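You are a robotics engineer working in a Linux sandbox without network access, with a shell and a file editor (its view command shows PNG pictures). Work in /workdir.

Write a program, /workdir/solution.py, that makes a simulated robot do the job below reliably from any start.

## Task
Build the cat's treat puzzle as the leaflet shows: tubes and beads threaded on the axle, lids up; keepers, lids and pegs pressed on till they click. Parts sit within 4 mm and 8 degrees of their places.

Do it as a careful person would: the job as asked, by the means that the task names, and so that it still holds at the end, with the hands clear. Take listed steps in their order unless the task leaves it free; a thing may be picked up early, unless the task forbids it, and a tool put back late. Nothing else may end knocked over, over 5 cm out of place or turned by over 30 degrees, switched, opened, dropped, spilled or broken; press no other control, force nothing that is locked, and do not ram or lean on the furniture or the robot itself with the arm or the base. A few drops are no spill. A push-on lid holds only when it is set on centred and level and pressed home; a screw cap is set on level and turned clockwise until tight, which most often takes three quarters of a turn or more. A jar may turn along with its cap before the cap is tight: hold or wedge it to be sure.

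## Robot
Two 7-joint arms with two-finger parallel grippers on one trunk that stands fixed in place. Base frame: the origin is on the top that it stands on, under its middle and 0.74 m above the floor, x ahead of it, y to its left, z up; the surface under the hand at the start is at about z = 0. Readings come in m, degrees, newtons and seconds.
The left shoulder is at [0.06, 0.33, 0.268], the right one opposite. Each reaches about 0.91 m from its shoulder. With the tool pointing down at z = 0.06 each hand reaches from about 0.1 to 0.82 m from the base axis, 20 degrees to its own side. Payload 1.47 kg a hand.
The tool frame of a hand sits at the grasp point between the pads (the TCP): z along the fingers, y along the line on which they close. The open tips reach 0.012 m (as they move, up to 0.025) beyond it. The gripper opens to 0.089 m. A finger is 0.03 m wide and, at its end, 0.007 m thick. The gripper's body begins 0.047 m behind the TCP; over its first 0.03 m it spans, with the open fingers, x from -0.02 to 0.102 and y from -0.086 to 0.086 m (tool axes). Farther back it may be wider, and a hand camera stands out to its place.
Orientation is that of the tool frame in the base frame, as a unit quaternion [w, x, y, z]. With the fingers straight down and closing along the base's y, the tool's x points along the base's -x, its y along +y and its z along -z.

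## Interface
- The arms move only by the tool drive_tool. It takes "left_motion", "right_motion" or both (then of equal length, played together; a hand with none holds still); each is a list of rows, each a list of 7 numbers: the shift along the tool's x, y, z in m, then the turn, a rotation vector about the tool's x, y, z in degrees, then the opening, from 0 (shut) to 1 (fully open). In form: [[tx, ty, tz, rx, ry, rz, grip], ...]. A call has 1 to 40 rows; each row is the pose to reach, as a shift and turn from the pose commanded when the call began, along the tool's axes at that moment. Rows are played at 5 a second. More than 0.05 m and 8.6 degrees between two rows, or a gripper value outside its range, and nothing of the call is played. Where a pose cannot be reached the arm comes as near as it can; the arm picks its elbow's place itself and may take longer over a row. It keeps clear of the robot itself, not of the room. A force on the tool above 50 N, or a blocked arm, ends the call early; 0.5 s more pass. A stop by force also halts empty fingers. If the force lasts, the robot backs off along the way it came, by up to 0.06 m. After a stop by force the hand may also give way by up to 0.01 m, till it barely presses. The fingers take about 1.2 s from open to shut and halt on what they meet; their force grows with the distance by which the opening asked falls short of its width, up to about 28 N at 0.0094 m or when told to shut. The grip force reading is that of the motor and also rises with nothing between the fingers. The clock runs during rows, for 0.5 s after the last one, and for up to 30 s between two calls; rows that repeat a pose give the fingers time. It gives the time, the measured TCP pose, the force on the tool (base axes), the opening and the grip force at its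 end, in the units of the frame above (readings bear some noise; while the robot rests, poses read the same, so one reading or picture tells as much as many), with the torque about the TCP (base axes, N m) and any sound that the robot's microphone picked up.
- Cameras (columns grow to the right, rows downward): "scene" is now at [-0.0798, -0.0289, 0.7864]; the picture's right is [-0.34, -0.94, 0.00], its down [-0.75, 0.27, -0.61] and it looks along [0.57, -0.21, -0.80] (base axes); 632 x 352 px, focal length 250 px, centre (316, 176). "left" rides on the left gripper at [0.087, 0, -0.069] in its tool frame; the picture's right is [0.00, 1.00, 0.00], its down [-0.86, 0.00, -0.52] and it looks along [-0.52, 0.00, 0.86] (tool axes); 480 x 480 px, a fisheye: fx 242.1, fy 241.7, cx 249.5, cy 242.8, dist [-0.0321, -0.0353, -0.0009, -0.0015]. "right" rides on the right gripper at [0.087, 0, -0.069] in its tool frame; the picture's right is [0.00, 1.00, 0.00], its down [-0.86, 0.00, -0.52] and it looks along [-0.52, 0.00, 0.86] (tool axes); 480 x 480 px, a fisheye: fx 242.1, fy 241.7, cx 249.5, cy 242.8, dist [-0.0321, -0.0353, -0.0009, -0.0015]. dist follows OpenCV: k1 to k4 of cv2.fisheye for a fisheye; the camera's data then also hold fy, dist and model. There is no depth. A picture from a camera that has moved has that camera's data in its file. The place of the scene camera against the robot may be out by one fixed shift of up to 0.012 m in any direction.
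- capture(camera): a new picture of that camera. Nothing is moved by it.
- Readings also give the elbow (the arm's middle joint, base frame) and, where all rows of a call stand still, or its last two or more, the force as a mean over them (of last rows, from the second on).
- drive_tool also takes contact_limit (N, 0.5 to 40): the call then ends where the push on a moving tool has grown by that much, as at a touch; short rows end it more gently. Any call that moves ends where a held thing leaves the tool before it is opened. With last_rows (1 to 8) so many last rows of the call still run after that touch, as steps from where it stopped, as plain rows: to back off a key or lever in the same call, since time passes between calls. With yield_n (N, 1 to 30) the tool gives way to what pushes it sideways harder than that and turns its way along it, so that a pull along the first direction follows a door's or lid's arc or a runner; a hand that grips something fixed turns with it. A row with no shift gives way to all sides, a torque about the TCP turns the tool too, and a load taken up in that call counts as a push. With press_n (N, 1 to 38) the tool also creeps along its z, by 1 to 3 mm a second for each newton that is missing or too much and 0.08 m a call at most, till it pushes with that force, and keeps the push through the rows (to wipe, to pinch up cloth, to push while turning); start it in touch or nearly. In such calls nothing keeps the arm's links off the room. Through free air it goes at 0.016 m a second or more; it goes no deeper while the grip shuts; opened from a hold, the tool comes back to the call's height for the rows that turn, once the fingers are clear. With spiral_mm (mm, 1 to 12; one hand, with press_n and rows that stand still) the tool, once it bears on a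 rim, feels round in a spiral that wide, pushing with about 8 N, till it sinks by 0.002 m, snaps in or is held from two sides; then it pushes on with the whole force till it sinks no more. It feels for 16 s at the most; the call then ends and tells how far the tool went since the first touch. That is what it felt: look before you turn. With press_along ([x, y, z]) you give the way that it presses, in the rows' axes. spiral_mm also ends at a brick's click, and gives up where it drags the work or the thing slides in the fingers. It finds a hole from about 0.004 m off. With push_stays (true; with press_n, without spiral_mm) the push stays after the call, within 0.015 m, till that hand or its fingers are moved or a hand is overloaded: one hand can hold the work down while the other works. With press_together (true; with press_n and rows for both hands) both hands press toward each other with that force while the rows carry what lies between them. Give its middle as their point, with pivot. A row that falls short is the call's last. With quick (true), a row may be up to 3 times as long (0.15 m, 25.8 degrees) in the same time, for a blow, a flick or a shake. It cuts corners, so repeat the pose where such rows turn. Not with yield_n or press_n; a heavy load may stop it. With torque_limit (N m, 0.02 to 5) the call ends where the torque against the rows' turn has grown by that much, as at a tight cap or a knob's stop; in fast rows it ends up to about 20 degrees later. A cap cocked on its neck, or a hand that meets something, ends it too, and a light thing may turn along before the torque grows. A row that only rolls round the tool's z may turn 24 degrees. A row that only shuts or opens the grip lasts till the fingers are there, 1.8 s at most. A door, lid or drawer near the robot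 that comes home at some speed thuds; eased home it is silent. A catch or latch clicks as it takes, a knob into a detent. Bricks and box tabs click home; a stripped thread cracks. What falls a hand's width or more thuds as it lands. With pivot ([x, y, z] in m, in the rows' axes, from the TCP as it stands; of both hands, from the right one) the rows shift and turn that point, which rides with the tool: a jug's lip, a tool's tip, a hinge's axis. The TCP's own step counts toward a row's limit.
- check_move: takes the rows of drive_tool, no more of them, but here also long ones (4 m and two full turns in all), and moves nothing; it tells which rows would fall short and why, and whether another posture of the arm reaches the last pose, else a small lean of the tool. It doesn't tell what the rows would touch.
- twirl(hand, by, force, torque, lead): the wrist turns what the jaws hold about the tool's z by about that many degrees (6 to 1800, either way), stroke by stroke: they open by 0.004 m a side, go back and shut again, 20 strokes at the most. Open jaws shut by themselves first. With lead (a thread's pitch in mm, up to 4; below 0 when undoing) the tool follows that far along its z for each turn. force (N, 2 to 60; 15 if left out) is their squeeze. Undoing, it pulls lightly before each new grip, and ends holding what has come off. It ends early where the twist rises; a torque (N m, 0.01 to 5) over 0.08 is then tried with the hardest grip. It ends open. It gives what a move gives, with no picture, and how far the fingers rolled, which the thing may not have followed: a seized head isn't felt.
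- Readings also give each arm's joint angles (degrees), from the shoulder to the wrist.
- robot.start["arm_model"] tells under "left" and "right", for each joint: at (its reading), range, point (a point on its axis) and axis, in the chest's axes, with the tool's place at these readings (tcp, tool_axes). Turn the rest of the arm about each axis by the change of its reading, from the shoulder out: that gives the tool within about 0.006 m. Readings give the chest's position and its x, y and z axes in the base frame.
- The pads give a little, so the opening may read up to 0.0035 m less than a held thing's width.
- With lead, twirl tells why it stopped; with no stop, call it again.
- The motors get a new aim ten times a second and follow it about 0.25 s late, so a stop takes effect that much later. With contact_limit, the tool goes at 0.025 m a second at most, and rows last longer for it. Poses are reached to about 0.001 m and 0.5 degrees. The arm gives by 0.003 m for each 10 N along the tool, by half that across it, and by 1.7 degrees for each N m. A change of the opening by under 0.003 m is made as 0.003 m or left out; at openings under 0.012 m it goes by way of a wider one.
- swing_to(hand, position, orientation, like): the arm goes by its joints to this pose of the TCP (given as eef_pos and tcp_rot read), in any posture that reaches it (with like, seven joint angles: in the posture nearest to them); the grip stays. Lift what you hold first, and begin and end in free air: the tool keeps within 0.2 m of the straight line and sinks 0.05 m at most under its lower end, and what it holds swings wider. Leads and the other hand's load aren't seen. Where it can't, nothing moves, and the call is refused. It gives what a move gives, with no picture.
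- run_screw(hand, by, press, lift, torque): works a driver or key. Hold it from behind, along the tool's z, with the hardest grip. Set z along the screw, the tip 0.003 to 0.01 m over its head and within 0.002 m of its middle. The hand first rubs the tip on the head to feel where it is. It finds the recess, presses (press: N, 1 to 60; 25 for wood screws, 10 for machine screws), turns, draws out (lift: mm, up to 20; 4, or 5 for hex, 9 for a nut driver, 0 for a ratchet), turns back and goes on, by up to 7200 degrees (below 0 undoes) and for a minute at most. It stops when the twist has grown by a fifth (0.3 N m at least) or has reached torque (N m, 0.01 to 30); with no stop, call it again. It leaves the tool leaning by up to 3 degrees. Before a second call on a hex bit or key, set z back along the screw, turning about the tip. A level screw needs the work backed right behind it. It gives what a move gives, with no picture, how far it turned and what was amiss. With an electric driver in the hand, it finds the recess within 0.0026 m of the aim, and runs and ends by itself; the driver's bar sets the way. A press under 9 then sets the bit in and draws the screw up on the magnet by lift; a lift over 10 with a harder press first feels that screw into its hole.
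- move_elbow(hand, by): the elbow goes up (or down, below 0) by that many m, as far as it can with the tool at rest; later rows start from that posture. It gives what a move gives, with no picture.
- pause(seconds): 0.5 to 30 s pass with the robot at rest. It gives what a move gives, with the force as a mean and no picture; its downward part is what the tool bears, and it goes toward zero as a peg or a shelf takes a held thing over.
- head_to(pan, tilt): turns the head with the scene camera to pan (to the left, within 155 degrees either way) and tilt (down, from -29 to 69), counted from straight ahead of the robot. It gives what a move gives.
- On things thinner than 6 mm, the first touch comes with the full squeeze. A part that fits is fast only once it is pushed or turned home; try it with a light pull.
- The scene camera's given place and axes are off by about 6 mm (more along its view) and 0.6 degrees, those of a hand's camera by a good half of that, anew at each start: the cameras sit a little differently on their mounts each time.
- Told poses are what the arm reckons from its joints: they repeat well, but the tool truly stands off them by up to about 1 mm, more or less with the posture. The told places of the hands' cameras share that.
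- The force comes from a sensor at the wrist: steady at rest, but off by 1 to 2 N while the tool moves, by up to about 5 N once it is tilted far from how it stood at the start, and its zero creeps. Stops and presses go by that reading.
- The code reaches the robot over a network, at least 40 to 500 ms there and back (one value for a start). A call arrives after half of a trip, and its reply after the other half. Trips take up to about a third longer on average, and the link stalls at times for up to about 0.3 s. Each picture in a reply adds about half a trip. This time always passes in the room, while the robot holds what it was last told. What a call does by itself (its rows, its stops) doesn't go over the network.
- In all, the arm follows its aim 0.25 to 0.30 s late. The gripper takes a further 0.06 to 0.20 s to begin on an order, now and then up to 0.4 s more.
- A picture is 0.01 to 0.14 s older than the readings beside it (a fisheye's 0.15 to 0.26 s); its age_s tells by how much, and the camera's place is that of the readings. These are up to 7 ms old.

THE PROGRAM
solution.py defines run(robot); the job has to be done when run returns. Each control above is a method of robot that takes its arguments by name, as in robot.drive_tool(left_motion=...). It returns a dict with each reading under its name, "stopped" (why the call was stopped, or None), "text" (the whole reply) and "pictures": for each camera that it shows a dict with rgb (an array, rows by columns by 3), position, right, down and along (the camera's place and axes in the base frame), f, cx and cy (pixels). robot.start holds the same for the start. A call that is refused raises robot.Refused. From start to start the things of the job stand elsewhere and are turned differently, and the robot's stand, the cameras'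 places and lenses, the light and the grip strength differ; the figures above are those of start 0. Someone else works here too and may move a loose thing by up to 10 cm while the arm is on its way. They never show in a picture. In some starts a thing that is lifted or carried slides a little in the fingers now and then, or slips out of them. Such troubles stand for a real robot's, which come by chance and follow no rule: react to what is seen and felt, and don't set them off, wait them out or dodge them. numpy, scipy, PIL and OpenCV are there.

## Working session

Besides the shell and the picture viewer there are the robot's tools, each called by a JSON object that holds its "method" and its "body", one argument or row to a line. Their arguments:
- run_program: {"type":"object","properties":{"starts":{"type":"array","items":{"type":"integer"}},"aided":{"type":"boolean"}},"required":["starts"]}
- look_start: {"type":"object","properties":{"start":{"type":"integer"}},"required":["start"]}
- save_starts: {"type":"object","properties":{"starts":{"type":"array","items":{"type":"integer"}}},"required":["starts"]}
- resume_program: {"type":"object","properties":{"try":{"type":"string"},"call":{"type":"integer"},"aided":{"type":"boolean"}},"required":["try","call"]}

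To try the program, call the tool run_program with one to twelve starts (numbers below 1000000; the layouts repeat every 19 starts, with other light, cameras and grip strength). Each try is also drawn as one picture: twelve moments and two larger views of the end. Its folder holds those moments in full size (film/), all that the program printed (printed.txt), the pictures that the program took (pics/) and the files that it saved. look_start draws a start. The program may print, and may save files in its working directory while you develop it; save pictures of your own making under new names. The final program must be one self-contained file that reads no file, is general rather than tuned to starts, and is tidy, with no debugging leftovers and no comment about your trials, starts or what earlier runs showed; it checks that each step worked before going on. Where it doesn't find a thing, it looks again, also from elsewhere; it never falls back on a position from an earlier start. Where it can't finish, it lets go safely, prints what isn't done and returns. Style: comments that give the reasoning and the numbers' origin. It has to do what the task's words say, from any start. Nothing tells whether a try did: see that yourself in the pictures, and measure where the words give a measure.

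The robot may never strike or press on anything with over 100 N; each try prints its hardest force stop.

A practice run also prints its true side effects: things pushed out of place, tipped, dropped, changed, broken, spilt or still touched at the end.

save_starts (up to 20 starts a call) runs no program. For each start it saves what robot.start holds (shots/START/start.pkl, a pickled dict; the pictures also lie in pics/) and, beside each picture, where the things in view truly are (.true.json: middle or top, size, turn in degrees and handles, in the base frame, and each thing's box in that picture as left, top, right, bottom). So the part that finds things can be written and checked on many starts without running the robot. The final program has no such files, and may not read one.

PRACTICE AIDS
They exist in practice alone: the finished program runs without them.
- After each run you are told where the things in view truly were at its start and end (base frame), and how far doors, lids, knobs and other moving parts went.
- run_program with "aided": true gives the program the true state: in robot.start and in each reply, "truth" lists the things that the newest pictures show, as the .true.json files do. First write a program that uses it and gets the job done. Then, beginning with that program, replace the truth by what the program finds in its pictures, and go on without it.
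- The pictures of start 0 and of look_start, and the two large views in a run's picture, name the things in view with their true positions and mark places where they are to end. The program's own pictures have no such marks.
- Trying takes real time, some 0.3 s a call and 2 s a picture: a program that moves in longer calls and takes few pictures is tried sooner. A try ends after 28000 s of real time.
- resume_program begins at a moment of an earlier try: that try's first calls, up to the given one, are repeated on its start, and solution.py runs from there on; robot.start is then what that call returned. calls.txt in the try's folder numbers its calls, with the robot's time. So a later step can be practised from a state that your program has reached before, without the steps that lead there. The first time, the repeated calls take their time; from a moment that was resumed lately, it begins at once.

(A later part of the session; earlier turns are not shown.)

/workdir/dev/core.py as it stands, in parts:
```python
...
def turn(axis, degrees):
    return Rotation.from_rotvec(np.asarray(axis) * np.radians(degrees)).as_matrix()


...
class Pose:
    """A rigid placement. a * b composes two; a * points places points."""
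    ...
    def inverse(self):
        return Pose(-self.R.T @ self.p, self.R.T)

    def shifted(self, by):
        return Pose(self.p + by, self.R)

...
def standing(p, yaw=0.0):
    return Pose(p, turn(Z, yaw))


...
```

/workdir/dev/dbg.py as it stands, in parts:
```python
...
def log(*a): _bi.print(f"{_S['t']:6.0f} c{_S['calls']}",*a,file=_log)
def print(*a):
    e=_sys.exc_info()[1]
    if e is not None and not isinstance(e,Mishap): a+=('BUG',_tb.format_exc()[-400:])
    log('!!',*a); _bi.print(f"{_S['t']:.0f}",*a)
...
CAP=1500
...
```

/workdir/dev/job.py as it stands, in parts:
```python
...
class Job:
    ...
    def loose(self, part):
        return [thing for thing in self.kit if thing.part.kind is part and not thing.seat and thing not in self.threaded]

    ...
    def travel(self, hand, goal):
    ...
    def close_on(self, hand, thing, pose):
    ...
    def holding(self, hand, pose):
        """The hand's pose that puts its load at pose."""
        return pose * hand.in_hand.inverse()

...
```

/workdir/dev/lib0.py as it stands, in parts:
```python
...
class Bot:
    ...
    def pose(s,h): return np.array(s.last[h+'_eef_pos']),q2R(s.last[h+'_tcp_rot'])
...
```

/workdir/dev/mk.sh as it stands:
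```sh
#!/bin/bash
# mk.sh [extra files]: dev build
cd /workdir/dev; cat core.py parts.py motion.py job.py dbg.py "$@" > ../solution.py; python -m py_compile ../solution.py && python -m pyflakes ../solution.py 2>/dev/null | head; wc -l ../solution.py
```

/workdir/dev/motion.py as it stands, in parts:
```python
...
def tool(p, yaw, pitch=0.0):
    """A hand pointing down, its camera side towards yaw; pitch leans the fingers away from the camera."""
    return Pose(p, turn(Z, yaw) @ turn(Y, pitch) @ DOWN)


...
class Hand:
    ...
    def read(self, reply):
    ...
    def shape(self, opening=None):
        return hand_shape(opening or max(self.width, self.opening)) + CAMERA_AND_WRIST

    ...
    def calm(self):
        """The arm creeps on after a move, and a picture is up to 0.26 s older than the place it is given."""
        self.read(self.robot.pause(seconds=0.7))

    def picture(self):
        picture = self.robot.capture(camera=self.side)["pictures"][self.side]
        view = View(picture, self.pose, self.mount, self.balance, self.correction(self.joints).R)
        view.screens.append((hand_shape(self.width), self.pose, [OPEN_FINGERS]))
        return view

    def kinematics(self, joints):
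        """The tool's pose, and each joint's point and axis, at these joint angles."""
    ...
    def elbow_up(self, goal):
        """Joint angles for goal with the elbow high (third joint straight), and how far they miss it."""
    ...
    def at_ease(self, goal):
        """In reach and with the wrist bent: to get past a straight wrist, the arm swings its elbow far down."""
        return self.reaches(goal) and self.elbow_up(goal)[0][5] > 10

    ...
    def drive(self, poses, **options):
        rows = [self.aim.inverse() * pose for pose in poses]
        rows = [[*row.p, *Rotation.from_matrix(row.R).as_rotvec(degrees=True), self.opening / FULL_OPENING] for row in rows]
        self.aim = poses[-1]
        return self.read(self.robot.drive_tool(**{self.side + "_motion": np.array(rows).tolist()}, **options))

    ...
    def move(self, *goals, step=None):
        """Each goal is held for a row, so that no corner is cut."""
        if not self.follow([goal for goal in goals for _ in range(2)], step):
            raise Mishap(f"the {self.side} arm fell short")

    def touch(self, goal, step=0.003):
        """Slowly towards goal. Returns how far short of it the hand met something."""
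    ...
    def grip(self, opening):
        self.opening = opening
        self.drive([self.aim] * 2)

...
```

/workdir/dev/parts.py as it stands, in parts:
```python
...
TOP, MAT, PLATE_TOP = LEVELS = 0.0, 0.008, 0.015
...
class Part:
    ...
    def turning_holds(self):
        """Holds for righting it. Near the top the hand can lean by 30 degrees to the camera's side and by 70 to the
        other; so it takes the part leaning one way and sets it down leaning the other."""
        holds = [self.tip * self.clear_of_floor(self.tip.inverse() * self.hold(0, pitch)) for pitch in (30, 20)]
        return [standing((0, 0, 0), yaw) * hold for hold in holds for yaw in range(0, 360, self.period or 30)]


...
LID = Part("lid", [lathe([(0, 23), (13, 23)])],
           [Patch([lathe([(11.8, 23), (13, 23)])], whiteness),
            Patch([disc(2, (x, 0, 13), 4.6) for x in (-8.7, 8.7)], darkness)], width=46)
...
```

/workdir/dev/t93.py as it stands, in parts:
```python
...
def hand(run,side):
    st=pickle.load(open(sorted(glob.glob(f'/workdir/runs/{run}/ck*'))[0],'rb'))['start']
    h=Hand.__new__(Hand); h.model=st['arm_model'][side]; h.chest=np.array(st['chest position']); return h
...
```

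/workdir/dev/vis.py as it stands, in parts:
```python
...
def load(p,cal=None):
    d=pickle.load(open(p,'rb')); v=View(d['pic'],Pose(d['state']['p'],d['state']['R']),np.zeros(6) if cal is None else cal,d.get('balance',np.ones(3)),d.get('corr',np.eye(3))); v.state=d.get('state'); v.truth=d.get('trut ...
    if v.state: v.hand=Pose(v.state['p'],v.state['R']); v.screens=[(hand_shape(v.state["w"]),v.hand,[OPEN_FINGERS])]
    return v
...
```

```bash
cd /workdir/dev; ls ../runs/070_start1001 ../runs/070_start1001/film | head -60; cat dbg.py; cat fake.py | head -40; grep -n -A32 "def fit_lid" job.py
```

```text
../runs/070_start1001:
calls.txt
ck01_c0.pkl
ck02_c1.pkl
ck03_c2.pkl
ck04_c40.pkl
ck05_c72.pkl
ck06_c75.pkl
ck07_c102.pkl
ck08_c127.pkl
ck09_c202.pkl
ck10_c240.pkl
ck11_c293.pkl
ck12_c331.pkl
ck13_c332.pkl
ck14_c380.pkl
ck15_c399.pkl
ck16_c401.pkl
ck17_c421.pkl
ck18_c425.pkl
ck19_c447.pkl
ck20_c472.pkl
ck21_c534.pkl
ck22_c705.pkl
ck23_c1039.pkl
ck24_c1081.pkl
ck25_c1103.pkl
ck26_c1127.pkl
ck27_c1149.pkl
ck28_c1165.pkl
ck29_c1171.pkl
film
film.png
log.txt
pics
printed.txt
solution.py
v001.pkl
v002.pkl
v003.pkl
v004.pkl
v005.pkl
v006.pkl
v007.pkl
v008.pkl
v009.pkl
v010.pkl
v011.pkl
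v012.pkl
v013.pkl
v014.pkl
v015.pkl
v016.pkl
v017.pkl
v018.pkl
v019.pkl
v020.pkl
v021.pkl
v022.pkl
v023.pkl


import pickle, sys as _sys, traceback as _tb, base64 as _b64, builtins as _bi
np.set_printoptions(precision=1,suppress=True,linewidth=250)
_log=open('log.txt','w',buffering=1); _S={'calls':0,'pics':0,'t':0,'truth':None,'att':0,'job':None}; _known={}
def log(*a): _bi.print(f"{_S['t']:6.0f} c{_S['calls']}",*a,file=_log)
def print(*a):
    e=_sys.exc_info()[1]
    if e is not None and not isinstance(e,Mishap): a+=('BUG',_tb.format_exc()[-400:])
    log('!!',*a); _bi.print(f"{_S['t']:.0f}",*a)
def _who(k=2): return '<'.join(f.name for f in _tb.extract_stack()[::-1] if f.name[0] not in '_<' and f.name not in('attempt','build','run','look','log') and f.filename==_who.__code__.co_filename)[:60]
def _watch(truth):
    if truth: _S['truth']=truth
    for t in truth or []:
        c=np.r_[t['centre'],t.get('tilt',0)/1000]; K=_known.setdefault(t['name'],[])
        if not any(np.linalg.norm(c-k)<0.0025 for k in K):
            if _S['pics']>14: log(f"      truth {t['name']} {t['centre']} yaw {t['yaw']} tilt {t.get('tilt')}")
            K.append(c)
class _Cap(BaseException): pass
CAP=1500
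class _Robot:
    def __init__(s,r): s.r=r; s.start=dict(r.start); s.Refused=r.Refused
    def __getattr__(s,n):
        def _call(**k):
            if _S['calls']>CAP: raise _Cap()
            rep=getattr(s.r,n)(**k); _S['calls']+=1; _S['t']=rep.get('time',_S['t'])
            if n in('move_elbow','swing_to'): log('  ',n,k.get('hand'),k.get('by'),np.round(rep[k['hand']+'_joint angles']))
            if rep.get('stopped') or rep.get('heard'): log('   STOP' if rep.get('stopped') else '   HEARD',(rep.get('stopped') or '')[:70],rep.get('heard'),_who(),*([np.round(rep['right_joint angles']),np.round(rep['left_joint angles'])] if 'blocked' in (rep.get('stopped') or '') else []))
            return rep
        return _call
def _picture(h):
    r=h.robot.capture(camera=h.side); pic=r['pictures'][h.side]; _S['pics']+=1; j=_S['job']; label=_who()
    pickle.dump({'pic':pic,'truth':r.get('truth'),'side':h.side,'mount':h.mount.copy(),'corr':h.correction(h.joints).R,'joints':h.joints,'zeros':h.zeros.copy(),'balance':h.balance,'label':label,'state':{'p':h.pose.p,'R':h.pose.R,'w':h.width},
       'things':[(_nm(t.part),t.pose.p,t.pose.R,t.known) for t in [j.base]+j.kit]},open(f"v{_S['pics']:03d}.pkl",'wb'))
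    log(f"  pic {_S['pics']} {h.side[0]} {label}"); _watch(r.get('truth'))
    v=View(pic,h.pose,h.mount,h.balance,h.correction(h.joints).R); v.screens.append((hand_shape(h.width),h.pose,[OPEN_FINGERS])); _S['view']=v; return v
Hand.picture=_picture
_KEY={'threaded axle':'green treat tube','upright':'upright','keeper':'axle keeper','lid':'tube lid','peg':'maze peg','bead':'spacer bead','cup':'paw cup','axle':'axle','base':'cat puzzle base','green tube':'green treat tube','orange tube':'orange treat tube','purple tube':'purple treat tube'}
def _err(part,pose):
    T=[t for t in _S['truth'] or [] if t['name']==_KEY[part.name]]
    if not T: return ''
    c=pose*(part.line if part.kind is AXLE else (0,0,part.height/2)); t=min(T,key=lambda t:np.linalg.norm(t['centre']-c))
    return (f"true z {t['foot_top_z']} " if part is AXLE else '')+(f"tilt {t.get('tilt')} " if t.get('tilt',0)>3 else '')+'vs truth '+str(np.r_[(c-t['centre'])*1000,wrap(pose.yaw-t['yaw']+(90 if part is UPRIGHT else 0),180) if part.period else 0])
_PARTS=[p for k in[BASE,UPRIGHT,KEEPER,LID,PEG,BEAD,CUP,ORANGE,GREEN,PURPLE,AXLE,TRAIN] for p in k.attitudes[:3]+([UPENDED[k]] if k is KEEPER else k.attitudes[3:]) if p is not UPRIGHT.attitudes[2]]+[UPENDED[UPRIGHT],UPRIGHT.attitudes[2]]
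def _nm(p): return p.name+('' if p is p.kind else '#'+str(p.kind.attitudes.index(p) if p in p.kind.attitudes else 9 if p in UPENDED.values() else 'M'))
_refine=refine
def refine(patches,views,pose,*a,**k):
    q,m=_refine(patches,views,pose,*a,**k); f=_sys._getframe(1).f_code.co_name
    if f not in('find','level','<listcomp>','<genexpr>','check_load','calibrate'):
        part=[p for p in _PARTS if patches[0] in p.patches]
        if part:
            part=part[0]; log('    fit',f,_nm(part),'d',(q.p-pose.p)*1000,Rotation.from_matrix(q.R@pose.R.T).as_rotvec(degrees=True),f'm {m:.2f}',_err(part,q),*(['tip',(q*AXLE_TIP).p*1000] if part is AXLE else []))
    return q,m
def _wrap(cls,name,after):
    f=getattr(cls,name)
    def _g(s,*a,**k):
        r=f(s,*a,**k); after(s,r,*a); return r
    _g.__name__=name; setattr(cls,name,_g)
_wrap(Rod,'check',lambda s,r,*a:log('    rod',f'm {r[1]:.2f}',_err(AXLE,r[0])))
_wrap(Hand,'steer',lambda s,r,*a:log('     steer',s.pose.p*1000,'lag',(s.aim.p-s.pose.p)*1000,'F',s.force,'M',np.array(s.reply[s.side+'_moment'])*10,*(['FL',np.array(s.reply['left_wrist_force'])] if _S['job'].left.load else [])))
_wrap(Hand,'touch',lambda s,r,*a:log(f'    touch {_who()[:22]} short {r*1000:.1f}',s.pose.p*1000,'F',s.force))
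_wrap(Hand,'grip',lambda s,r,*a:log(f'    grip {a[0]:.3f} w {s.width}','F',s.force,'J',np.round(s.reply[s.side+'_joint angles']).astype(int)))
_wrap(Job,'calibrate',lambda s,r,h:log(' CAL',h.side,h.mount*1000,'zeros/10',h.zeros[1:6]*10,_err(BASE,s.base.pose)))
_wrap(Job,'lay_out_bench',lambda s,r:log(' BENCH',s.bench.p*1000,s.easel))
_wrap(Job,'pocket_shade',lambda s,r,t:log(f' pocket {r:.2f}',round(t.pose.yaw)))
def _load(s,h,v):
    before=h.load.pose; _check_load(s,h,v); q,m=_refine(h.load.part.patches,[v],h.load.pose,(0.5,1.5,4,0,1,0),standing(h.pose.p,heading(h.pose)))
    log('    load',_nm(h.load.part),'slid',(h.load.pose.p-before.p)*1000,'refit',(q.p-h.load.pose.p)*1000,f'm {m:.2f}',_err(h.load.part,h.load.pose))
_check_load=Job.check_load; Job.check_load=_load
def _found(s,r,views,around,radius,count,strayed):
    r=sorted(r,key=lambda f:-f[1]); (_S['att']>4 or not r or r[0][1]<0.8) and log('    find',_nm(s),*[f'{m:.2f} t{p.tilt:.0f} z{p.p[2]*1000:.0f} {_err(s,p).replace('vs truth ','') or p.p*1000}' for p,m in r[:3] if m>0.4])
_wrap(Part,'find',_found); _wrap(Rod,'find',_found)
def _state(j):
    P=lambda p:p and (p.p.tolist(),p.R.tolist())
    return {'att':_S['att'],'zeros':[h.zeros.tolist() for h in(j.left,j.right)],'balance':[h.balance.tolist() for h in(j.left,j.right)],'things':[(P(t.pose),t.known,P(t.seat),P(t.home),P(t.taken_from),_PARTS.index(t.part if t.part in _PARTS else t.part.kind)) for t in [j.base]+j.kit],'spots':[p.tolist() for p in j.spots],'threaded':[j.kit.index(t) for t in j.threaded],'places':[float(j.tube_places.get(p,0)) for p in TUBES],'bench':P(j.bench),'easel':[float(e) for e in j.easel],
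      'hands':[(h.mount.tolist(),h.load and j.kit.index(h.load),P(h.in_hand),float(h.opening),h.load is not None) for h in(j.left,j.right)],'start':{k:j.left.robot.start[k] for k in('arm_model','chest position')}}
def _restore(j,d):
    P=lambda p:p and Pose(*p)
    for t,(p,k,s,h,f,i) in zip([j.base]+j.kit,d['things']): t.pose,t.known,t.seat,t.home,t.taken_from,t.part=P(p),k,P(s),P(h),P(f),_PARTS[i]
    j.spots=[np.array(p) for p in d['spots']]
    j.threaded=[j.kit[i] for i in d['threaded']]; j.tube_places=dict(zip(TUBES,d.get('places',[]))); j.bench=P(d['bench']); j.easel=d['easel'] if type(d['easel']) is list else (0.342,d['easel'])
    for h,(m,l,ih,o,has) in zip((j.left,j.right),d['hands']): h.mount[:]=m; h.load=j.kit[l] if has else None; h.in_hand=P(ih); h.opening=o; h.held_width=h.width
    for h,z in zip((j.left,j.right),d.get('zeros',[])): h.zeros[:]=z; h.read(h.reply); h.aim=h.pose
    j.left.balance,j.right.balance=np.array(d.get('balance',np.ones((2,3))))
_attempt=Job.attempt
def _att(j,step,*a):
    _S['att']+=1
    if RESUME and _S['att']<RESUME['att']: return True
    if RESUME and _S['att']==RESUME['att']: _restore(j,RESUME)
    if _S['att'] in np.atleast_1d(HOOK_AT): hook(j)
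    if _S['att']==STOP_AT: return False
    log('STEP',_S['att'],step.__name__,*[getattr(x,'name',getattr(x,'side','')) for x in a]); pickle.dump(_state(j),open(f"ck{_S['att']:02d}_c{_S['calls']}.pkl",'wb'))
    return _attempt(j,step,*a)
Job.attempt=_att
_init=Job.__init__; _swing=Hand.swing
def _jinit(j,robot): _S['job']=j; _init(j,robot)
Job.__init__=_jinit
_run=run
def run(robot):
    r=_Robot(robot)
    if RESUME: r.start.update(RESUME['start'],pictures={k:{'rgb':np.ones((480,480,3))} for k in('left','right')}); _S['pics']=300
    try: _run(r)
    except _Cap: print('CAP')
    except Exception: print(_tb.format_exc()[-900:])
    print('end',_S['calls'],'calls',_S['pics'],'pics')
_pick=Job.pick
def _lpick(j,hand,thing,holds):
    room,hold,op=j.grasp(hand,thing,holds); q=thing.pose*hold
    log('   pick',hand.side,_nm(thing.part),f'w {thing.part.width*1000:.0f} room {room*1000:.1f} heading {heading(q):.0f} lean {180-q.tilt:.0f} tips z {(q*fingertips(thing.part.width))[:,2].min()*1000:.1f} snags {len(thing.snags)}',(q.p-thing.pose.p)*1000)
    return _pick(j,hand,thing,holds)
Job.pick=_lpick
RESUME=None; HOOK_AT=STOP_AT=0
_wrap(Job,'identify',lambda s,r,t,*a:_S['att']>4 and log('   identified',t.known and _nm(t.part),t.pose.p*1000,round(t.pose.yaw),'tilt',round(t.pose.tilt)))
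_wrap(Job,'free_spot',lambda s,r,h,*a:log('   spot',h.side,_nm(h.load.part),r.p*1000,round(r.yaw),'heading',round(heading(s.holding(h,r))),'for',*[u.side for u,_ in a]))

_wrap(Hand,'follow',lambda s,r,st,*a:r or log('    SHORT',_who(),(st[-1].p-s.pose.p)*1000,Rotation.from_matrix(st[-1].R@s.pose.R.T).as_rotvec(degrees=True),np.round(s.reply[s.side+'_joint angles']),s.reply['text'][:0]))
# dry run: kinematic fake robot, perception replaced by truth
import pickle,json,sys,os,numpy as np
os.makedirs('/tmp/fk',exist_ok=True); os.chdir('/tmp/fk')
exec(''.join(open('/workdir/dev/'+f).read() for f in('core.py','parts.py','motion.py','job.py')))
np.set_printoptions(precision=3,suppress=True)
n=int(sys.argv[1]); start=pickle.load(open(f'/workdir/shots/{n}/start.pkl','rb'))
T={}
for c in ('scene','left','right'):
    for t in json.load(open(f'/workdir/shots/{n}/pics/000_{c}.true.json'))['things']: T[(t['name'],round(t['centre'][0],2),round(t['centre'][1],2))]=t
class Robot:
    def __init__(s): s.start=start; s.state=dict(start); s.state['stopped']=None; s.rows=0; s.calls=0
    def put(s,h,p):
        x,y,z,w=Rotation.from_matrix(p.R).as_quat(); s.state[h+'_eef_pos']=p.p.tolist(); s.state[h+'_tcp_rot']=[w,x,y,z]
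    def swing_to(s,hand,position,orientation,like): s.state[hand+'_eef_pos']=position; s.state[hand+'_tcp_rot']=orientation; return dict(s.state)
    def move_elbow(s,**k): return dict(s.state)
    def drive_tool(s,**k):
        for h in (job.left,job.right):
            rows=k.get(h.side+'_motion')
            if not rows: continue
            assert len(rows)<=40; last=h.pose; s.rows+=len(rows)+3; s.calls+=1
            for i,r in enumerate(rows):
                p=h.pose.nudged(np.r_[r[:3],np.radians(r[3:6])]); d=last.inverse()*p; last=p
                assert np.linalg.norm(d.p)<0.05 and np.degrees(Rotation.from_matrix(d.R).magnitude())<8.6 and 0<=r[6]<=1,(d.p,r)
                if i%4==3 or i==len(rows)-1:
                    j,m=h.elbow_up(p)
                    if m>1e-3 or abs(j[6])>165: print('  UNREACH',h.side,p.p,round(heading(p)),j.round(),round(m,3),sys._getframe(3).f_code.co_name,sys._getframe(4).f_code.co_name)
            s.put(h.side,p); f=sys._getframe(3)
            s.state[h.side+'_gripper_width']=max(r[6]*FULL_OPENING,h.load.part.width if h.load else f.f_locals['part'].width if f.f_code.co_name=='close_on' else 0)
            s.state['heard']='snap' if f.f_code.co_name=='press' else None
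            if f.f_code.co_name=='travel' and V: print('    travel',h.side[0],h.load and h.load.part.name,'z',len(sys._getframe(2).f_locals['goals']),round(sys._getframe(2).f_locals['goals'][0].p[2],3),p.p,round(heading(p)),j.round())
        return dict(s.state)
V=len(sys.argv)>2
robot=Robot(); job=Job(robot)
class FV:
    def __init__(s,h): s.screens=[]; s.eye=Pose(h.pose*CAMERA)
Hand.picture=lambda h:FV(h)
def refine(patches,views,pose,*a,**k): return pose,1
Rod.check=lambda s,v,p:(p,1)
KEY={'upright':'upright','keeper':'axle keeper','lid':'tube lid','peg':'maze peg','bead':'spacer bead','cup':'paw cup','axle':'axle','base':'cat puzzle base','green tube':'green treat tube','orange tube':'orange treat tube','purple tube':'purple treat tube'}
def tp(t):
685:    def fit_lid(self, part):
686-        thing = min(self.loose(LID), key=lambda thing: np.linalg.norm(thing.pose.p - self.right.shoulder))
687-        self.take(self.right, thing, 90, pitches=(0,))
688-        self.click_home(thing, self.train.seat.shifted((self.tube_places[part], 0, 0.0814)), 0.007, 0.004)
689-
690-    def fit_peg(self, stud):
691-        thing = self.loose(PEG)[0]
692-        self.take(self.right, thing, 0)
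693-        self.click_home(thing, standing(stud, -90), 0.01, 0.0085)
694-
695-    def fit_cup(self):
696-        thing = self.loose(CUP)[0]
697-        self.take(self.right, thing, 0)
698-        seat = standing(RING, -90)
699-        self.lower(seat, 0.007, 0.003)
700-        self.settle(thing, seat)
701-        self.confirm(thing)
702-
703-    # ------------------------------------------------------------ threading
704-
705-    def axle_tip(self):
706-        return self.axle.pose * AXLE_TIP
707-
708-    def sight_axle(self):
709-        """From either side of the bench's line, measure the last part on the axle, and the axle itself,
710-        which can only slide and swivel in the left hand's grip."""
711-        if not self.left.load:
712-            raise Mishap("the left hand has lost the axle")
713-        tip = self.axle_tip()
714-        views = [self.look(self.right, looking(tip * (-0.04, side, 0), 0.19, self.bench.yaw)) for side in (0.03, -0.07)]
715-        for thing in self.threaded[-1:]:
716-            # A bead hangs on the axle and rides along with it, so it is looked for further on as well.
717-            pose, match = likeliest(refine(thing.part.patches, views, thing.pose.shifted(slid * tip.R[:, 0]),
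```

```bash
cd /workdir/dev; ls ../runs/070_start1001/film; cat > t100.py <<'E'
import pickle,glob,numpy as np
exec(''.join(open('/workdir/dev/'+f).read() for f in('core.py','parts.py','motion.py','job.py')))
np.set_printoptions(precision=3,suppress=True,linewidth=200)
for f in sorted(glob.glob('/workdir/runs/0[56]*/ck20_*.pkl'))[-14:]:
    d=pickle.load(open(f,'rb')); h=Hand.__new__(Hand); h.model=d['start']['arm_model']['left']; h.chest=np.array(d['start']['chest position']); h.shoulder=h.chest+h.model['point'][1]
    b=Pose(*d['bench']); out=[]
    for x in (-0.06,0.09):
        q=tool(b*(x,0,0.028),-80,-70); j,m=h.elbow_up(q); _,P,A=h.kinematics(j)
        out+=[j.round().astype(int),h.at_ease(q),int(1000*((P[5]+np.outer((-0.045,0.045),A[5]))[:,2].min()-0.05))]
    print(f[14:26],b.p,np.round(d['easel'],3),*out,P[5])
E
python t100.py
```

```text
00_0s.png
01_59s.png
02_109s.png
03_226s.png
04_377s.png
05_590s.png
06_822s.png
07_1088s.png
08_1341s.png
09_1653s.png
10_2040s.png
11_2386s.png
056_start65/ [0.327 0.158 0.   ] [ 0.329 -0.019] [   7   21    0  158  106   69 -178] False 132 [ -29   21    0  157   70   71 -178] False 132 [0.273 0.448 0.184]
056_start66/ [0.337 0.158 0.   ] [ 0.353 -0.007] [   7   21    0  156  106   69 -177] False 131 [ -28   21    0  156   71   71 -177] False 131 [0.281 0.448 0.184]
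064_start67/ [0.339 0.158 0.   ] [ 0.345 -0.027] [   7   21    0  156  106   69 -177] False 131 [ -28   22    0  155   71   71 -177] False 131 [0.283 0.448 0.184]
064_start68/ [0.341 0.158 0.   ] [ 0.355 -0.013] [   7   22    0  155  106   69 -177] False 131 [ -28   22    0  155   71   71 -177] False 131 [0.285 0.448 0.184]
064_start69/ [0.317 0.158 0.   ] [0.341 0.011] [   7   20    0  159  107   70 -179] False 133 [ -30   20    0  158   69   70 -179] False 132 [0.264 0.449 0.184]
064_start70/ [0.317 0.158 0.   ] [ 0.337 -0.021] [   7   20    0  159  107   70 -179] False 133 [ -30   20    0  158   69   70 -179] False 132 [0.264 0.449 0.184]
064_start71/ [0.346 0.208 0.   ] [0.329 0.061] [  -5   22    0  155   94   70 -176] False 130 [ -37   24    0  150   62   73 -174] False 128 [0.286 0.498 0.183]
064_start72/ [0.339 0.158 0.   ] [0.367 0.001] [   7   21    0  156  106   69 -177] False 131 [ -28   21    0  155   71   71 -177] False 131 [0.283 0.448 0.184]
064_start73/ [0.346 0.158 0.   ] [0.373 0.011] [   7   22    0  154  105   69 -176] False 130 [ -27   22    0  154   71   71 -176] False 130 [0.289 0.448 0.184]
064_start74/ [0.346 0.158 0.   ] [ 0.315 -0.003] [   7   22    0  154  105   69 -176] False 130 [ -27   22    0  154   71   71 -176] False 130 [0.289 0.448 0.184]
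064_start75/ [0.313 0.158 0.   ] [ 0.343 -0.005] [   7   20    0  160  107   70 -180] False 133 [ -31   20    0  159   69   70 -179] False 133 [0.26  0.449 0.184]
064_start76/ [0.311 0.158 0.   ] [ 0.321 -0.035] [   7   20    0  160  107   70 -180] False 133 [ -31   20    0  159   69   70 -179] False 133 [0.258 0.449 0.184]
064_start77/ [0.346 0.158 0.   ] [0.341 0.013] [   7   22    0  154  105   69 -176] False 130 [ -27   22    0  154   71   71 -176] False 130 [0.289 0.448 0.184]
064_start78/ [0.321 0.158 0.   ] [0.345 0.009] [   7   20    0  158  107   70 -179] False 132 [ -30   21    0  158   70   71 -178] False 132 [0.267 0.449 0.184]
```

View /workdir/runs/070_start1001/film.png

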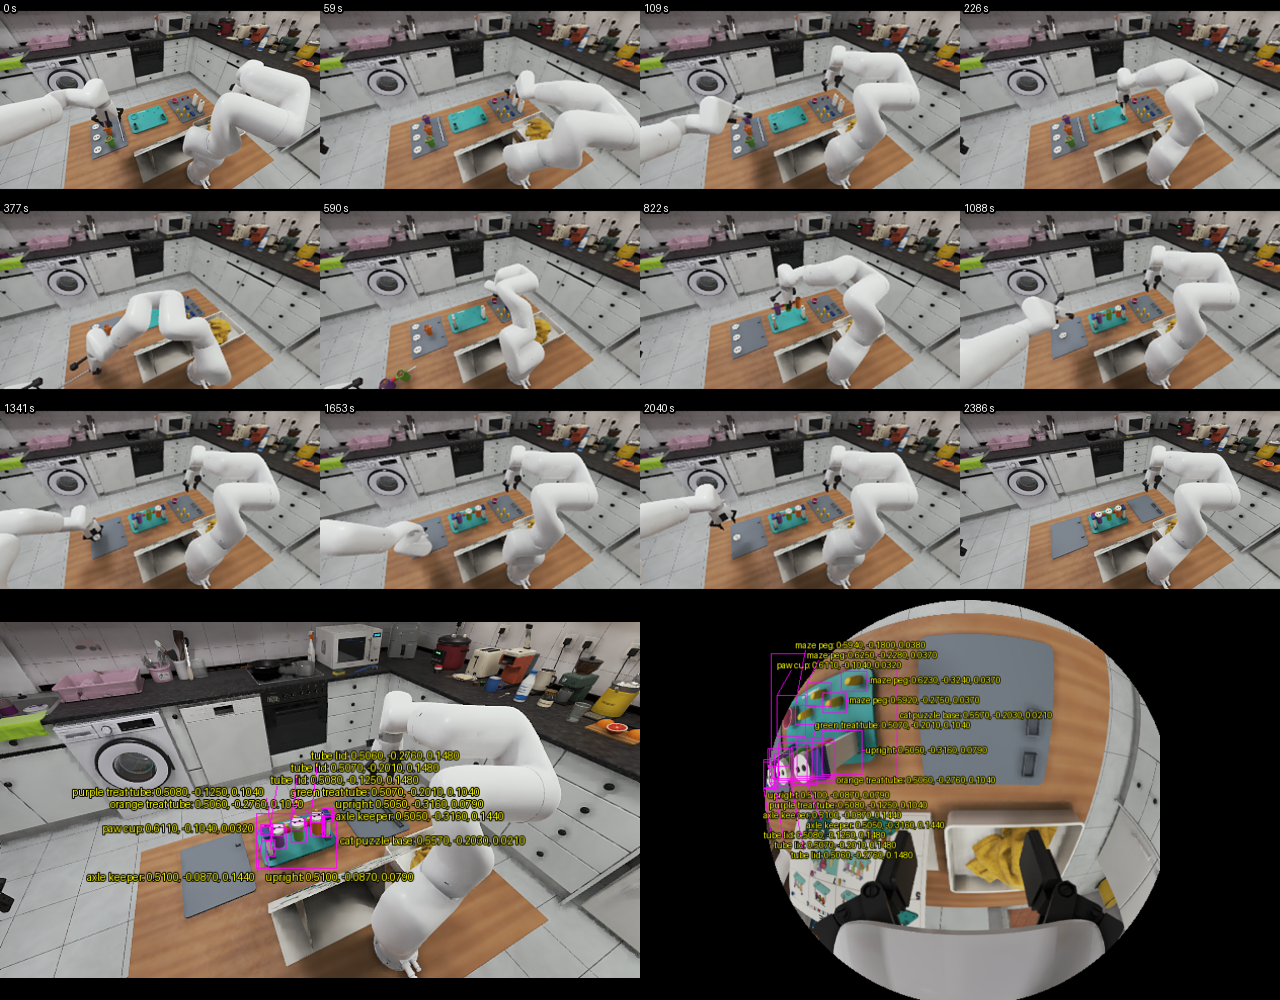

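```bash
cd /workdir/dev; cat > hk.py <<'E'
_steps=Job.steps
Job.steps=lambda j:_steps(j)[1:]
def hook(j):
    import time; t0=time.time()
    lid=sorted(j.loose(LID),key=lambda t:t.pose.p[0])[0]; res=[]; hand=j.left
    spot=standing((lid.home.p[0],lid.home.p[1]-0.015,MAT),-80); way=spot.R[:,0]
    def see():
        hand.calm(); hand.picture(); t=min([t for t in _S['truth'] if t['name']=='tube lid'],key=lambda t:t['centre'][0]); return t.get('tilt',0),np.array(t['centre'])
    def tip(c,lean,speed):
        lid.part=part=LID.attitudes[2]; lid.pose=standing((*c[:2],MAT if c[2]>0.0105 else TOP),100); q=lid.pose*part.turning_holds()[0]; hand.opening=0.064
        j.travel(hand,q.shifted(0.045*Z)); j.close_on(hand,lid,q)
        lid.part,hand.in_hand=part.righted,hand.in_hand*part.tip
        leant=spot*Pose(R=turn(Y,lean)); q=j.holding(hand,leant)
        low=min((leant*lid.part.skin)[:,2].min()-0.002,*((q*s.skin)[:,2].min() for s in hand.shape()))
        q=q.shifted((MAT+0.003-low)*Z); log('TIP',lean,speed,q.p*1000,hand.elbow_up(q)[0].round())
        hand.move(hand.pose.shifted(0.04*Z),q.shifted(0.02*Z)); hand.touch(q)
        hand.load=None; hand.opening=hand.width+0.018
        hand.drive([hand.aim.shifted(-k*speed*way) for k in (1,2,2)]+[hand.aim.shifted(-2*speed*way+0.04*Z)])
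        return see()
    tilt,c=0,lid.pose.p; todo=list(TRIALS)
    while todo and _S['calls']<CAP and time.time()-t0<480:
      try:
        if tilt<30: tilt,c=tip(c,-12,0)
        elif tilt<150:
            hand.grip(0); q=tool((*c[:2],c[2]+0.03),-80); j.travel(hand,q.shifted(-0.028*way+0.03*Z)); hand.move(q.shifted(-0.028*way),q.shifted(-0.005*way),q.shifted(-0.005*way+0.05*Z),step=0.01); hand.grip(0.07); tilt,c=see()
        else: t=todo.pop(0); tilt,c=tip(c,*t); res.append(f'{t}:{tilt}@{((spot.inverse()*c)*1000).round().astype(int)}'); log('RESULT',res[-1])
      except Mishap as e: log('!!',e); hand.load=None; hand.grip(0.07); hand.move(hand.pose.shifted(0.05*Z)); tilt,c=see()
    print(*res)
HOOK_AT=STOP_AT=5; CAP=330
TRIALS=[(-30,0),(-20,0.02),(-20,0),(-25,0),(-30,0),(-15,0.03),(-20,0.02),(-25,0),(-20,0.01),(-30,0),(-15,0),(-20,0)]
E
./mk.sh hk.py; ./lg 069_start1000 0 200 'grip|RESULT|!!|SHORT' 14 170
```

```text
2141 ../solution.py
c10 grip 0.000 w 0.0461 F [0.5 -0.3 0.6] J [32 9 -20 146 70 33 50]
c15 grip 0.064 w 0.064 F [0.1 -0.7 0.2] J [11 31 -25 139 87 83 -168]
c25 grip 0.000 w 0.0451 F [0.3 -0.6 0.4] J [8 8 0 147 64 32 50]
c30 grip 0.063 w 0.0637 F [-0.1 -0.9 0.1] J [-1 20 -7 143 83 63 -161]
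c33 RESULT (0,) 90 [0.4 0.2 0. ]
c34 grip 0.000 w 0.0 F [0. -0.9 0.2] J [-1 5 -8 147 76 64 -148]
c38 grip 0.070 w 0.0701 F [0.4 -0.6 0.3] J [-2 -4 22 140 2 43 -62]
c47 grip 0.000 w 0.0454 F [0.1 -0.8 0.4] J [-12 12 30 144 63 23 58]
c52 grip 0.063 w 0.0637 F [0.2 -0.9 0.2] J [-27 20 20 144 78 53 -158]
c55 RESULT (2,) 180 [0.4 0.2 0. ]
c62 grip 0.000 w 0.0461 F [0.4 -0.8 0.7] J [-32 15 50 146 55 19 64]
c67 grip 0.064 w 0.064 F [-0.3 -0.9 0.2] J [-42 21 37 145 75 46 -155]
c70 RESULT (4,) 90 [0.4 0.2 0. ]
c71 grip 0.000 w 0.0 F [-0.3 -1.1 0.2] J [-44 3 38 148 73 58 -144]
... 22 more
```

```bash
cd /workdir/dev; sed -i "s/key=lambda t:t.pose.p\[0\])\[0\]/key=lambda t:t.pose.p[0])[2]/; s/key=lambda t:t\['centre'\]\[0\]/key=lambda t:-t['centre'][0]/" hk.py; cat > t100.py <<'E'
import pickle,glob,numpy as np
exec(''.join(open('/workdir/dev/'+f).read() for f in('core.py','parts.py','motion.py','job.py')))
np.set_printoptions(precision=3,suppress=True,linewidth=200)
for f in sorted(glob.glob('/workdir/runs/070*/ck06_*.pkl')):
    d=pickle.load(open(f,'rb')); h=Hand.__new__(Hand); h.model=d['start']['arm_model']['left']; h.chest=np.array(d['start']['chest position']); h.shoulder=h.chest+h.model['point'][1]
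    print(f[14:27],np.array(d['spots'])[-6:,:2].ravel(),h.model['range'][6])
    p=max(d['spots'][-3:])
    for y in (-80,-60):
      print(y,*[(h.elbow_up(tool(np.add(p,(0,0,0.04)),y,pt))[0].round().astype(int)[3:].tolist(),bool(h.at_ease(tool(np.add(p,(0,0,0.04)),y,pt)))) for pt in (30,-80,-90)])
E
python t100.py; ./mk.sh hk.py
```

```text
070_start1000 [0.643 0.109 0.443 0.101 0.543 0.104 0.54  0.195 0.44  0.191 0.64  0.199] [-175.0, 175.0]
-80 ([76, -26, 74, -46], True) ([97, 85, 82, -148], True) ([92, 88, 91, -151], True)
-60 ([60, -19, 87, -35], True) ([114, 107, 72, -158], True) ([112, 110, 83, -162], False)
070_start1001 [0.641 0.103 0.44  0.101 0.541 0.102 0.44  0.191 0.54  0.192 0.64  0.193] [-175.0, 175.0]
-80 ([75, -26, 74, -46], True) ([97, 85, 81, -148], True) ([93, 89, 91, -151], True)
-60 ([59, -18, 87, -34], True) ([114, 108, 72, -158], True) ([112, 110, 83, -162], False)
070_start1007 [0.64  0.114 0.441 0.097 0.541 0.106 0.633 0.204 0.434 0.188 0.533 0.195] [-175.0, 175.0]
-80 ([79, -26, 73, -46], True) ([98, 84, 82, -149], True) ([94, 88, 91, -152], True)
-60 ([64, -19, 85, -34], True) ([115, 107, 73, -159], True) ([113, 109, 84, -163], False)
2141 ../solution.py
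```

```bash
cd /workdir/dev; sed -i "s/hand.move(hand.pose.shifted(0.04\*Z),q.shifted(0.02\*Z)); hand.touch(q)/j.travel(hand,q.shifted(0.03*Z)); hand.touch(q)/" hk.py; grep -n "hand.touch" hk.py; ./mk.sh hk.py
```

```text
16:        j.travel(hand,q.shifted(0.03*Z)); hand.touch(q)
2141 ../solution.py
```

{"method": "run_program", "body": {
  "starts": [1000,1007],
  "aided": true
}}

```text
start 1000: the program ran to its end; ended at 436 s after 188 calls; force stops 0; side effects: none; picture: runs/071_start1000/film.png
truly, at the start (base frame, m): cat puzzle base middle [0.514, -0.214, 0.021], turned 113.0 degrees; upright middle [0.445, -0.635, 0.072], turned 90.0 degrees; upright middle [0.525, -0.635, 0.072], turned -90.0 degrees; axle middle [0.547, 0.025, 0.023], turned 2.0 degrees; orange treat tube middle [0.543, 0.105, 0.052], turned 92.0 degrees; green treat tube middle [0.443, 0.101, 0.052], turned 92.0 degrees; purple treat tube middle [0.643, 0.109, 0.052], turned 92.0 degrees; spacer bead middle [0.635, -0.645, 0.018], turned 90.0 degrees; spacer bead middle [0.635, -0.585, 0.018], turned 90.0 degrees; paw cup middle [0.635, -0.495, 0.025], turned 90.0 degrees; axle keeper middle [0.445, -0.565, 0.016], turned 90.0 degrees; axle keeper middle [0.525, -0.565, 0.016], turned 90.0 degrees; tube lid middle [0.639, 0.199, 0.015], turned 92.0 degrees; tube lid middle [0.539, 0.195, 0.015], turned 92.0 degrees; tube lid middle [0.44, 0.191, 0.015], turned 92.0 degrees; maze peg middle [0.435, -0.51, 0.03], turned 90.0 degrees
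truly, at the end (base frame, m): cat puzzle base middle [0.514, -0.214, 0.021], turned 113.0 degrees; upright middle [0.445, -0.635, 0.072], turned 90.0 degrees; upright middle [0.525, -0.635, 0.072], turned -90.0 degrees; axle middle [0.547, 0.025, 0.023], turned 2.0 degrees; orange treat tube middle [0.543, 0.105, 0.052], turned 92.0 degrees; green treat tube middle [0.443, 0.101, 0.052], turned 92.0 degrees; purple treat tube middle [0.638, 0.072, 0.037], turned 134.0 degrees; spacer bead middle [0.635, -0.645, 0.018], turned 90.0 degrees; spacer bead middle [0.635, -0.585, 0.018], turned 90.0 degrees; paw cup middle [0.635, -0.495, 0.025], turned 90.0 degrees; axle keeper middle [0.445, -0.565, 0.016], turned 90.0 degrees; axle keeper middle [0.525, -0.565, 0.016], turned 90.0 degrees; tube lid middle [0.635, 0.156, 0.015], turned -170.0 degrees; tube lid middle [0.539, 0.195, 0.015], turned 92.0 degrees; tube lid middle [0.44, 0.191, 0.015], turned 92.0 degrees; maze peg middle [0.435, -0.51, 0.03], turned 90.0 degrees
428 (-30, 0):180@[ 24 -20   7] (-20, 0.02):180@[26 -5  7] (-20, 0):180@[26  3  7] (-25, 0):180@[29 -5  7] (-30, 0):180@[ 28 -10   7] (-15, 0.03):180@[19  4  7] (-20, 0.02):180@[ 7 -5  7] (-25, 0):180@[27  4  7] (-20, 0.01):180@[27 -9  7]
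436 Not done: first upright, second upright, purple tube, first bead, green tube, second bead, pushing the axle on, orange tube, centring the axle, letting go of the axle, hanging the axle, spacing the tubes, first keeper, second keeper, lid on the orange tube, lid on the green tube, lid on the purple tube, peg 1, peg 2, peg 3, peg 4, cup, finding all parts in their places at the end
436 end 188 calls 20 pics

start 1007: the program ran to its end; ended at 358 s after 186 calls; force stops 0; side effects: none; picture: runs/071_start1007/film.png
truly, at the start (base frame, m): cat puzzle base middle [0.542, -0.225, 0.021], turned 108.0 degrees; upright middle [0.454, -0.643, 0.072], turned 94.0 degrees; upright middle [0.534, -0.638, 0.072], turned -86.0 degrees; axle middle [0.548, 0.026, 0.023], turned 5.0 degrees; orange treat tube middle [0.541, 0.106, 0.052], turned 95.0 degrees; green treat tube middle [0.442, 0.097, 0.052], turned 95.0 degrees; purple treat tube middle [0.641, 0.115, 0.052], turned 95.0 degrees; spacer bead middle [0.644, -0.64, 0.018], turned 94.0 degrees; spacer bead middle [0.64, -0.581, 0.018], turned 94.0 degrees; paw cup middle [0.635, -0.491, 0.025], turned 94.0 degrees; axle keeper middle [0.45, -0.573, 0.016], turned 94.0 degrees; axle keeper middle [0.529, -0.568, 0.016], turned 94.0 degrees; tube lid middle [0.633, 0.204, 0.015], turned 95.0 degrees; tube lid middle [0.534, 0.196, 0.015], turned 95.0 degrees; tube lid middle [0.434, 0.187, 0.015], turned 95.0 degrees; maze peg middle [0.436, -0.519, 0.03], turned 94.0 degrees
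truly, at the end (base frame, m): cat puzzle base middle [0.542, -0.225, 0.021], turned 108.0 degrees; upright middle [0.454, -0.643, 0.072], turned 94.0 degrees; upright middle [0.534, -0.638, 0.072], turned -86.0 degrees; axle middle [0.549, 0.026, 0.023], turned 4.0 degrees; orange treat tube middle [0.542, 0.106, 0.052], turned 95.0 degrees; green treat tube middle [0.442, 0.098, 0.052], turned 95.0 degrees; purple treat tube middle [0.65, 0.083, 0.036], turned 63.0 degrees; spacer bead middle [0.644, -0.64, 0.018], turned 94.0 degrees; spacer bead middle [0.64, -0.581, 0.018], turned 94.0 degrees; paw cup middle [0.635, -0.491, 0.025], turned 94.0 degrees; axle keeper middle [0.45, -0.573, 0.016], turned 94.0 degrees; axle keeper middle [0.529, -0.568, 0.016], turned 94.0 degrees; tube lid middle [0.588, 0.186, 0.015], turned 66.0 degrees; tube lid middle [0.537, 0.196, 0.015], turned 95.0 degrees; tube lid middle [0.435, 0.187, 0.015], turned 95.0 degrees; maze peg middle [0.436, -0.519, 0.03], turned 94.0 degrees
351 (-30, 0):180@[ 25 -22   7] (-20, 0.02):180@[23 -3  7] (-20, 0):180@[29 -1  7] (-25, 0):180@[28  4  7]
358 Not done: first upright, second upright, purple tube, first bead, green tube, second bead, pushing the axle on, orange tube, centring the axle, letting go of the axle, hanging the axle, spacing the tubes, first keeper, second keeper, lid on the orange tube, lid on the green tube, lid on the purple tube, peg 1, peg 2, peg 3, peg 4, cup, finding all parts in their places at the end
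358 end 186 calls 23 pics
```

```bash
cd /workdir/dev; ./lg 071_start1000 30 110 'TIP|RESULT|!!|SHORT|truth|touch|grip|STOP|HEARD' 60 150
```

```text
c43 STOP row 8 (left hand): touch much None drive<touch<close_on<tip<hook
c43 touch close_on<tip<hook short 4.0 [639.7 203. 33.1] F [0. 0. 0.6]
c44 grip 0.064 w 0.064 F [0.1 -0.2 0.4] J [34 43 -36 102 69 57 59]
c44 !! the fingers met something beside the lid, or didn't close on it
c45 grip 0.070 w 0.0701 F [0. -0.3 0.2] J [34 43 -36 102 69 57 59]
c50 touch close_on<tip<hook short -0.1 [638.8 201.9 37. ] F [0. -0.5 0.4]
c51 grip 0.000 w 0.0461 F [0.1 -0.4 0.3] J [33 42 -35 102 68 56 60]
c51 TIP -12 0 [634.8 211.2 35.1] [-10. 49. 0. 99. 80. 75. -147.]
c55 touch tip<hook short 0.5 [634.6 211.4 35.5] F [0. -0.7 0.3]
c64 touch close_on<tip<hook short -0.2 [632.6 217.3 36.9] F [0.3 -0.6 0.5]
c65 grip 0.000 w 0.0454 F [0.3 -0.4 0.5] J [30 39 -32 104 65 55 59]
c65 TIP -30 0 [633.9 216.5 59.1] [-14. 57. 0. 94. 87. 92. -151.]
c69 touch tip<hook short 0.3 [634. 216.4 59.4] F [-0.1 -0.8 0.3]
c72 RESULT (-30, 0):180@[24 -20 7]
c78 touch close_on<tip<hook short -0.6 [623.9 159.9 36.5] F [0.1 -0.4 0. ]
c79 grip 0.000 w 0.0454 F [-0.1 -0.5 0.1] J [28 36 -22 106 62 47 64]
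c79 TIP -20 0.02 [634.4 213.5 38.7] [-12. 53. 0. 96. 83. 82. -149.]
c83 STOP row 12 (left hand): touch muc None drive<touch<tip<hook
c83 touch tip<hook short 1.0 [634.8 213.2 39.7] F [-0.5 -0.8 0.5]
c86 RESULT (-20, 0.02):180@[26 -5 7]
c92 touch close_on<tip<hook short -0.6 [638. 161.1 36.5] F [0.3 -0.5 0.1]
c93 grip 0.000 w 0.0461 F [0. -0.5 0.5] J [29 39 -24 102 63 49 65]
c93 TIP -20 0 [634.5 213.5 39.4] [-12. 53. 0. 96. 83. 83. -149.]
c97 STOP row 12 (left hand): touch muc None drive<touch<tip<hook
c97 touch tip<hook short 0.8 [635.1 214.3 40.2] F [-0.3 -0.9 0.8]
c100 RESULT (-20, 0):180@[26 3 7]
c106 touch close_on<tip<hook short 0.2 [646.2 161.9 37.3] F [0.1 -0.8 0.2]
c107 grip 0.000 w 0.0454 F [0.5 -0.8 0.1] J [29 41 -25 100 63 51 65]
c107 TIP -25 0 [633.9 215.7 49.2] [-13. 55. 0. 96. 85. 87. -150.]
```

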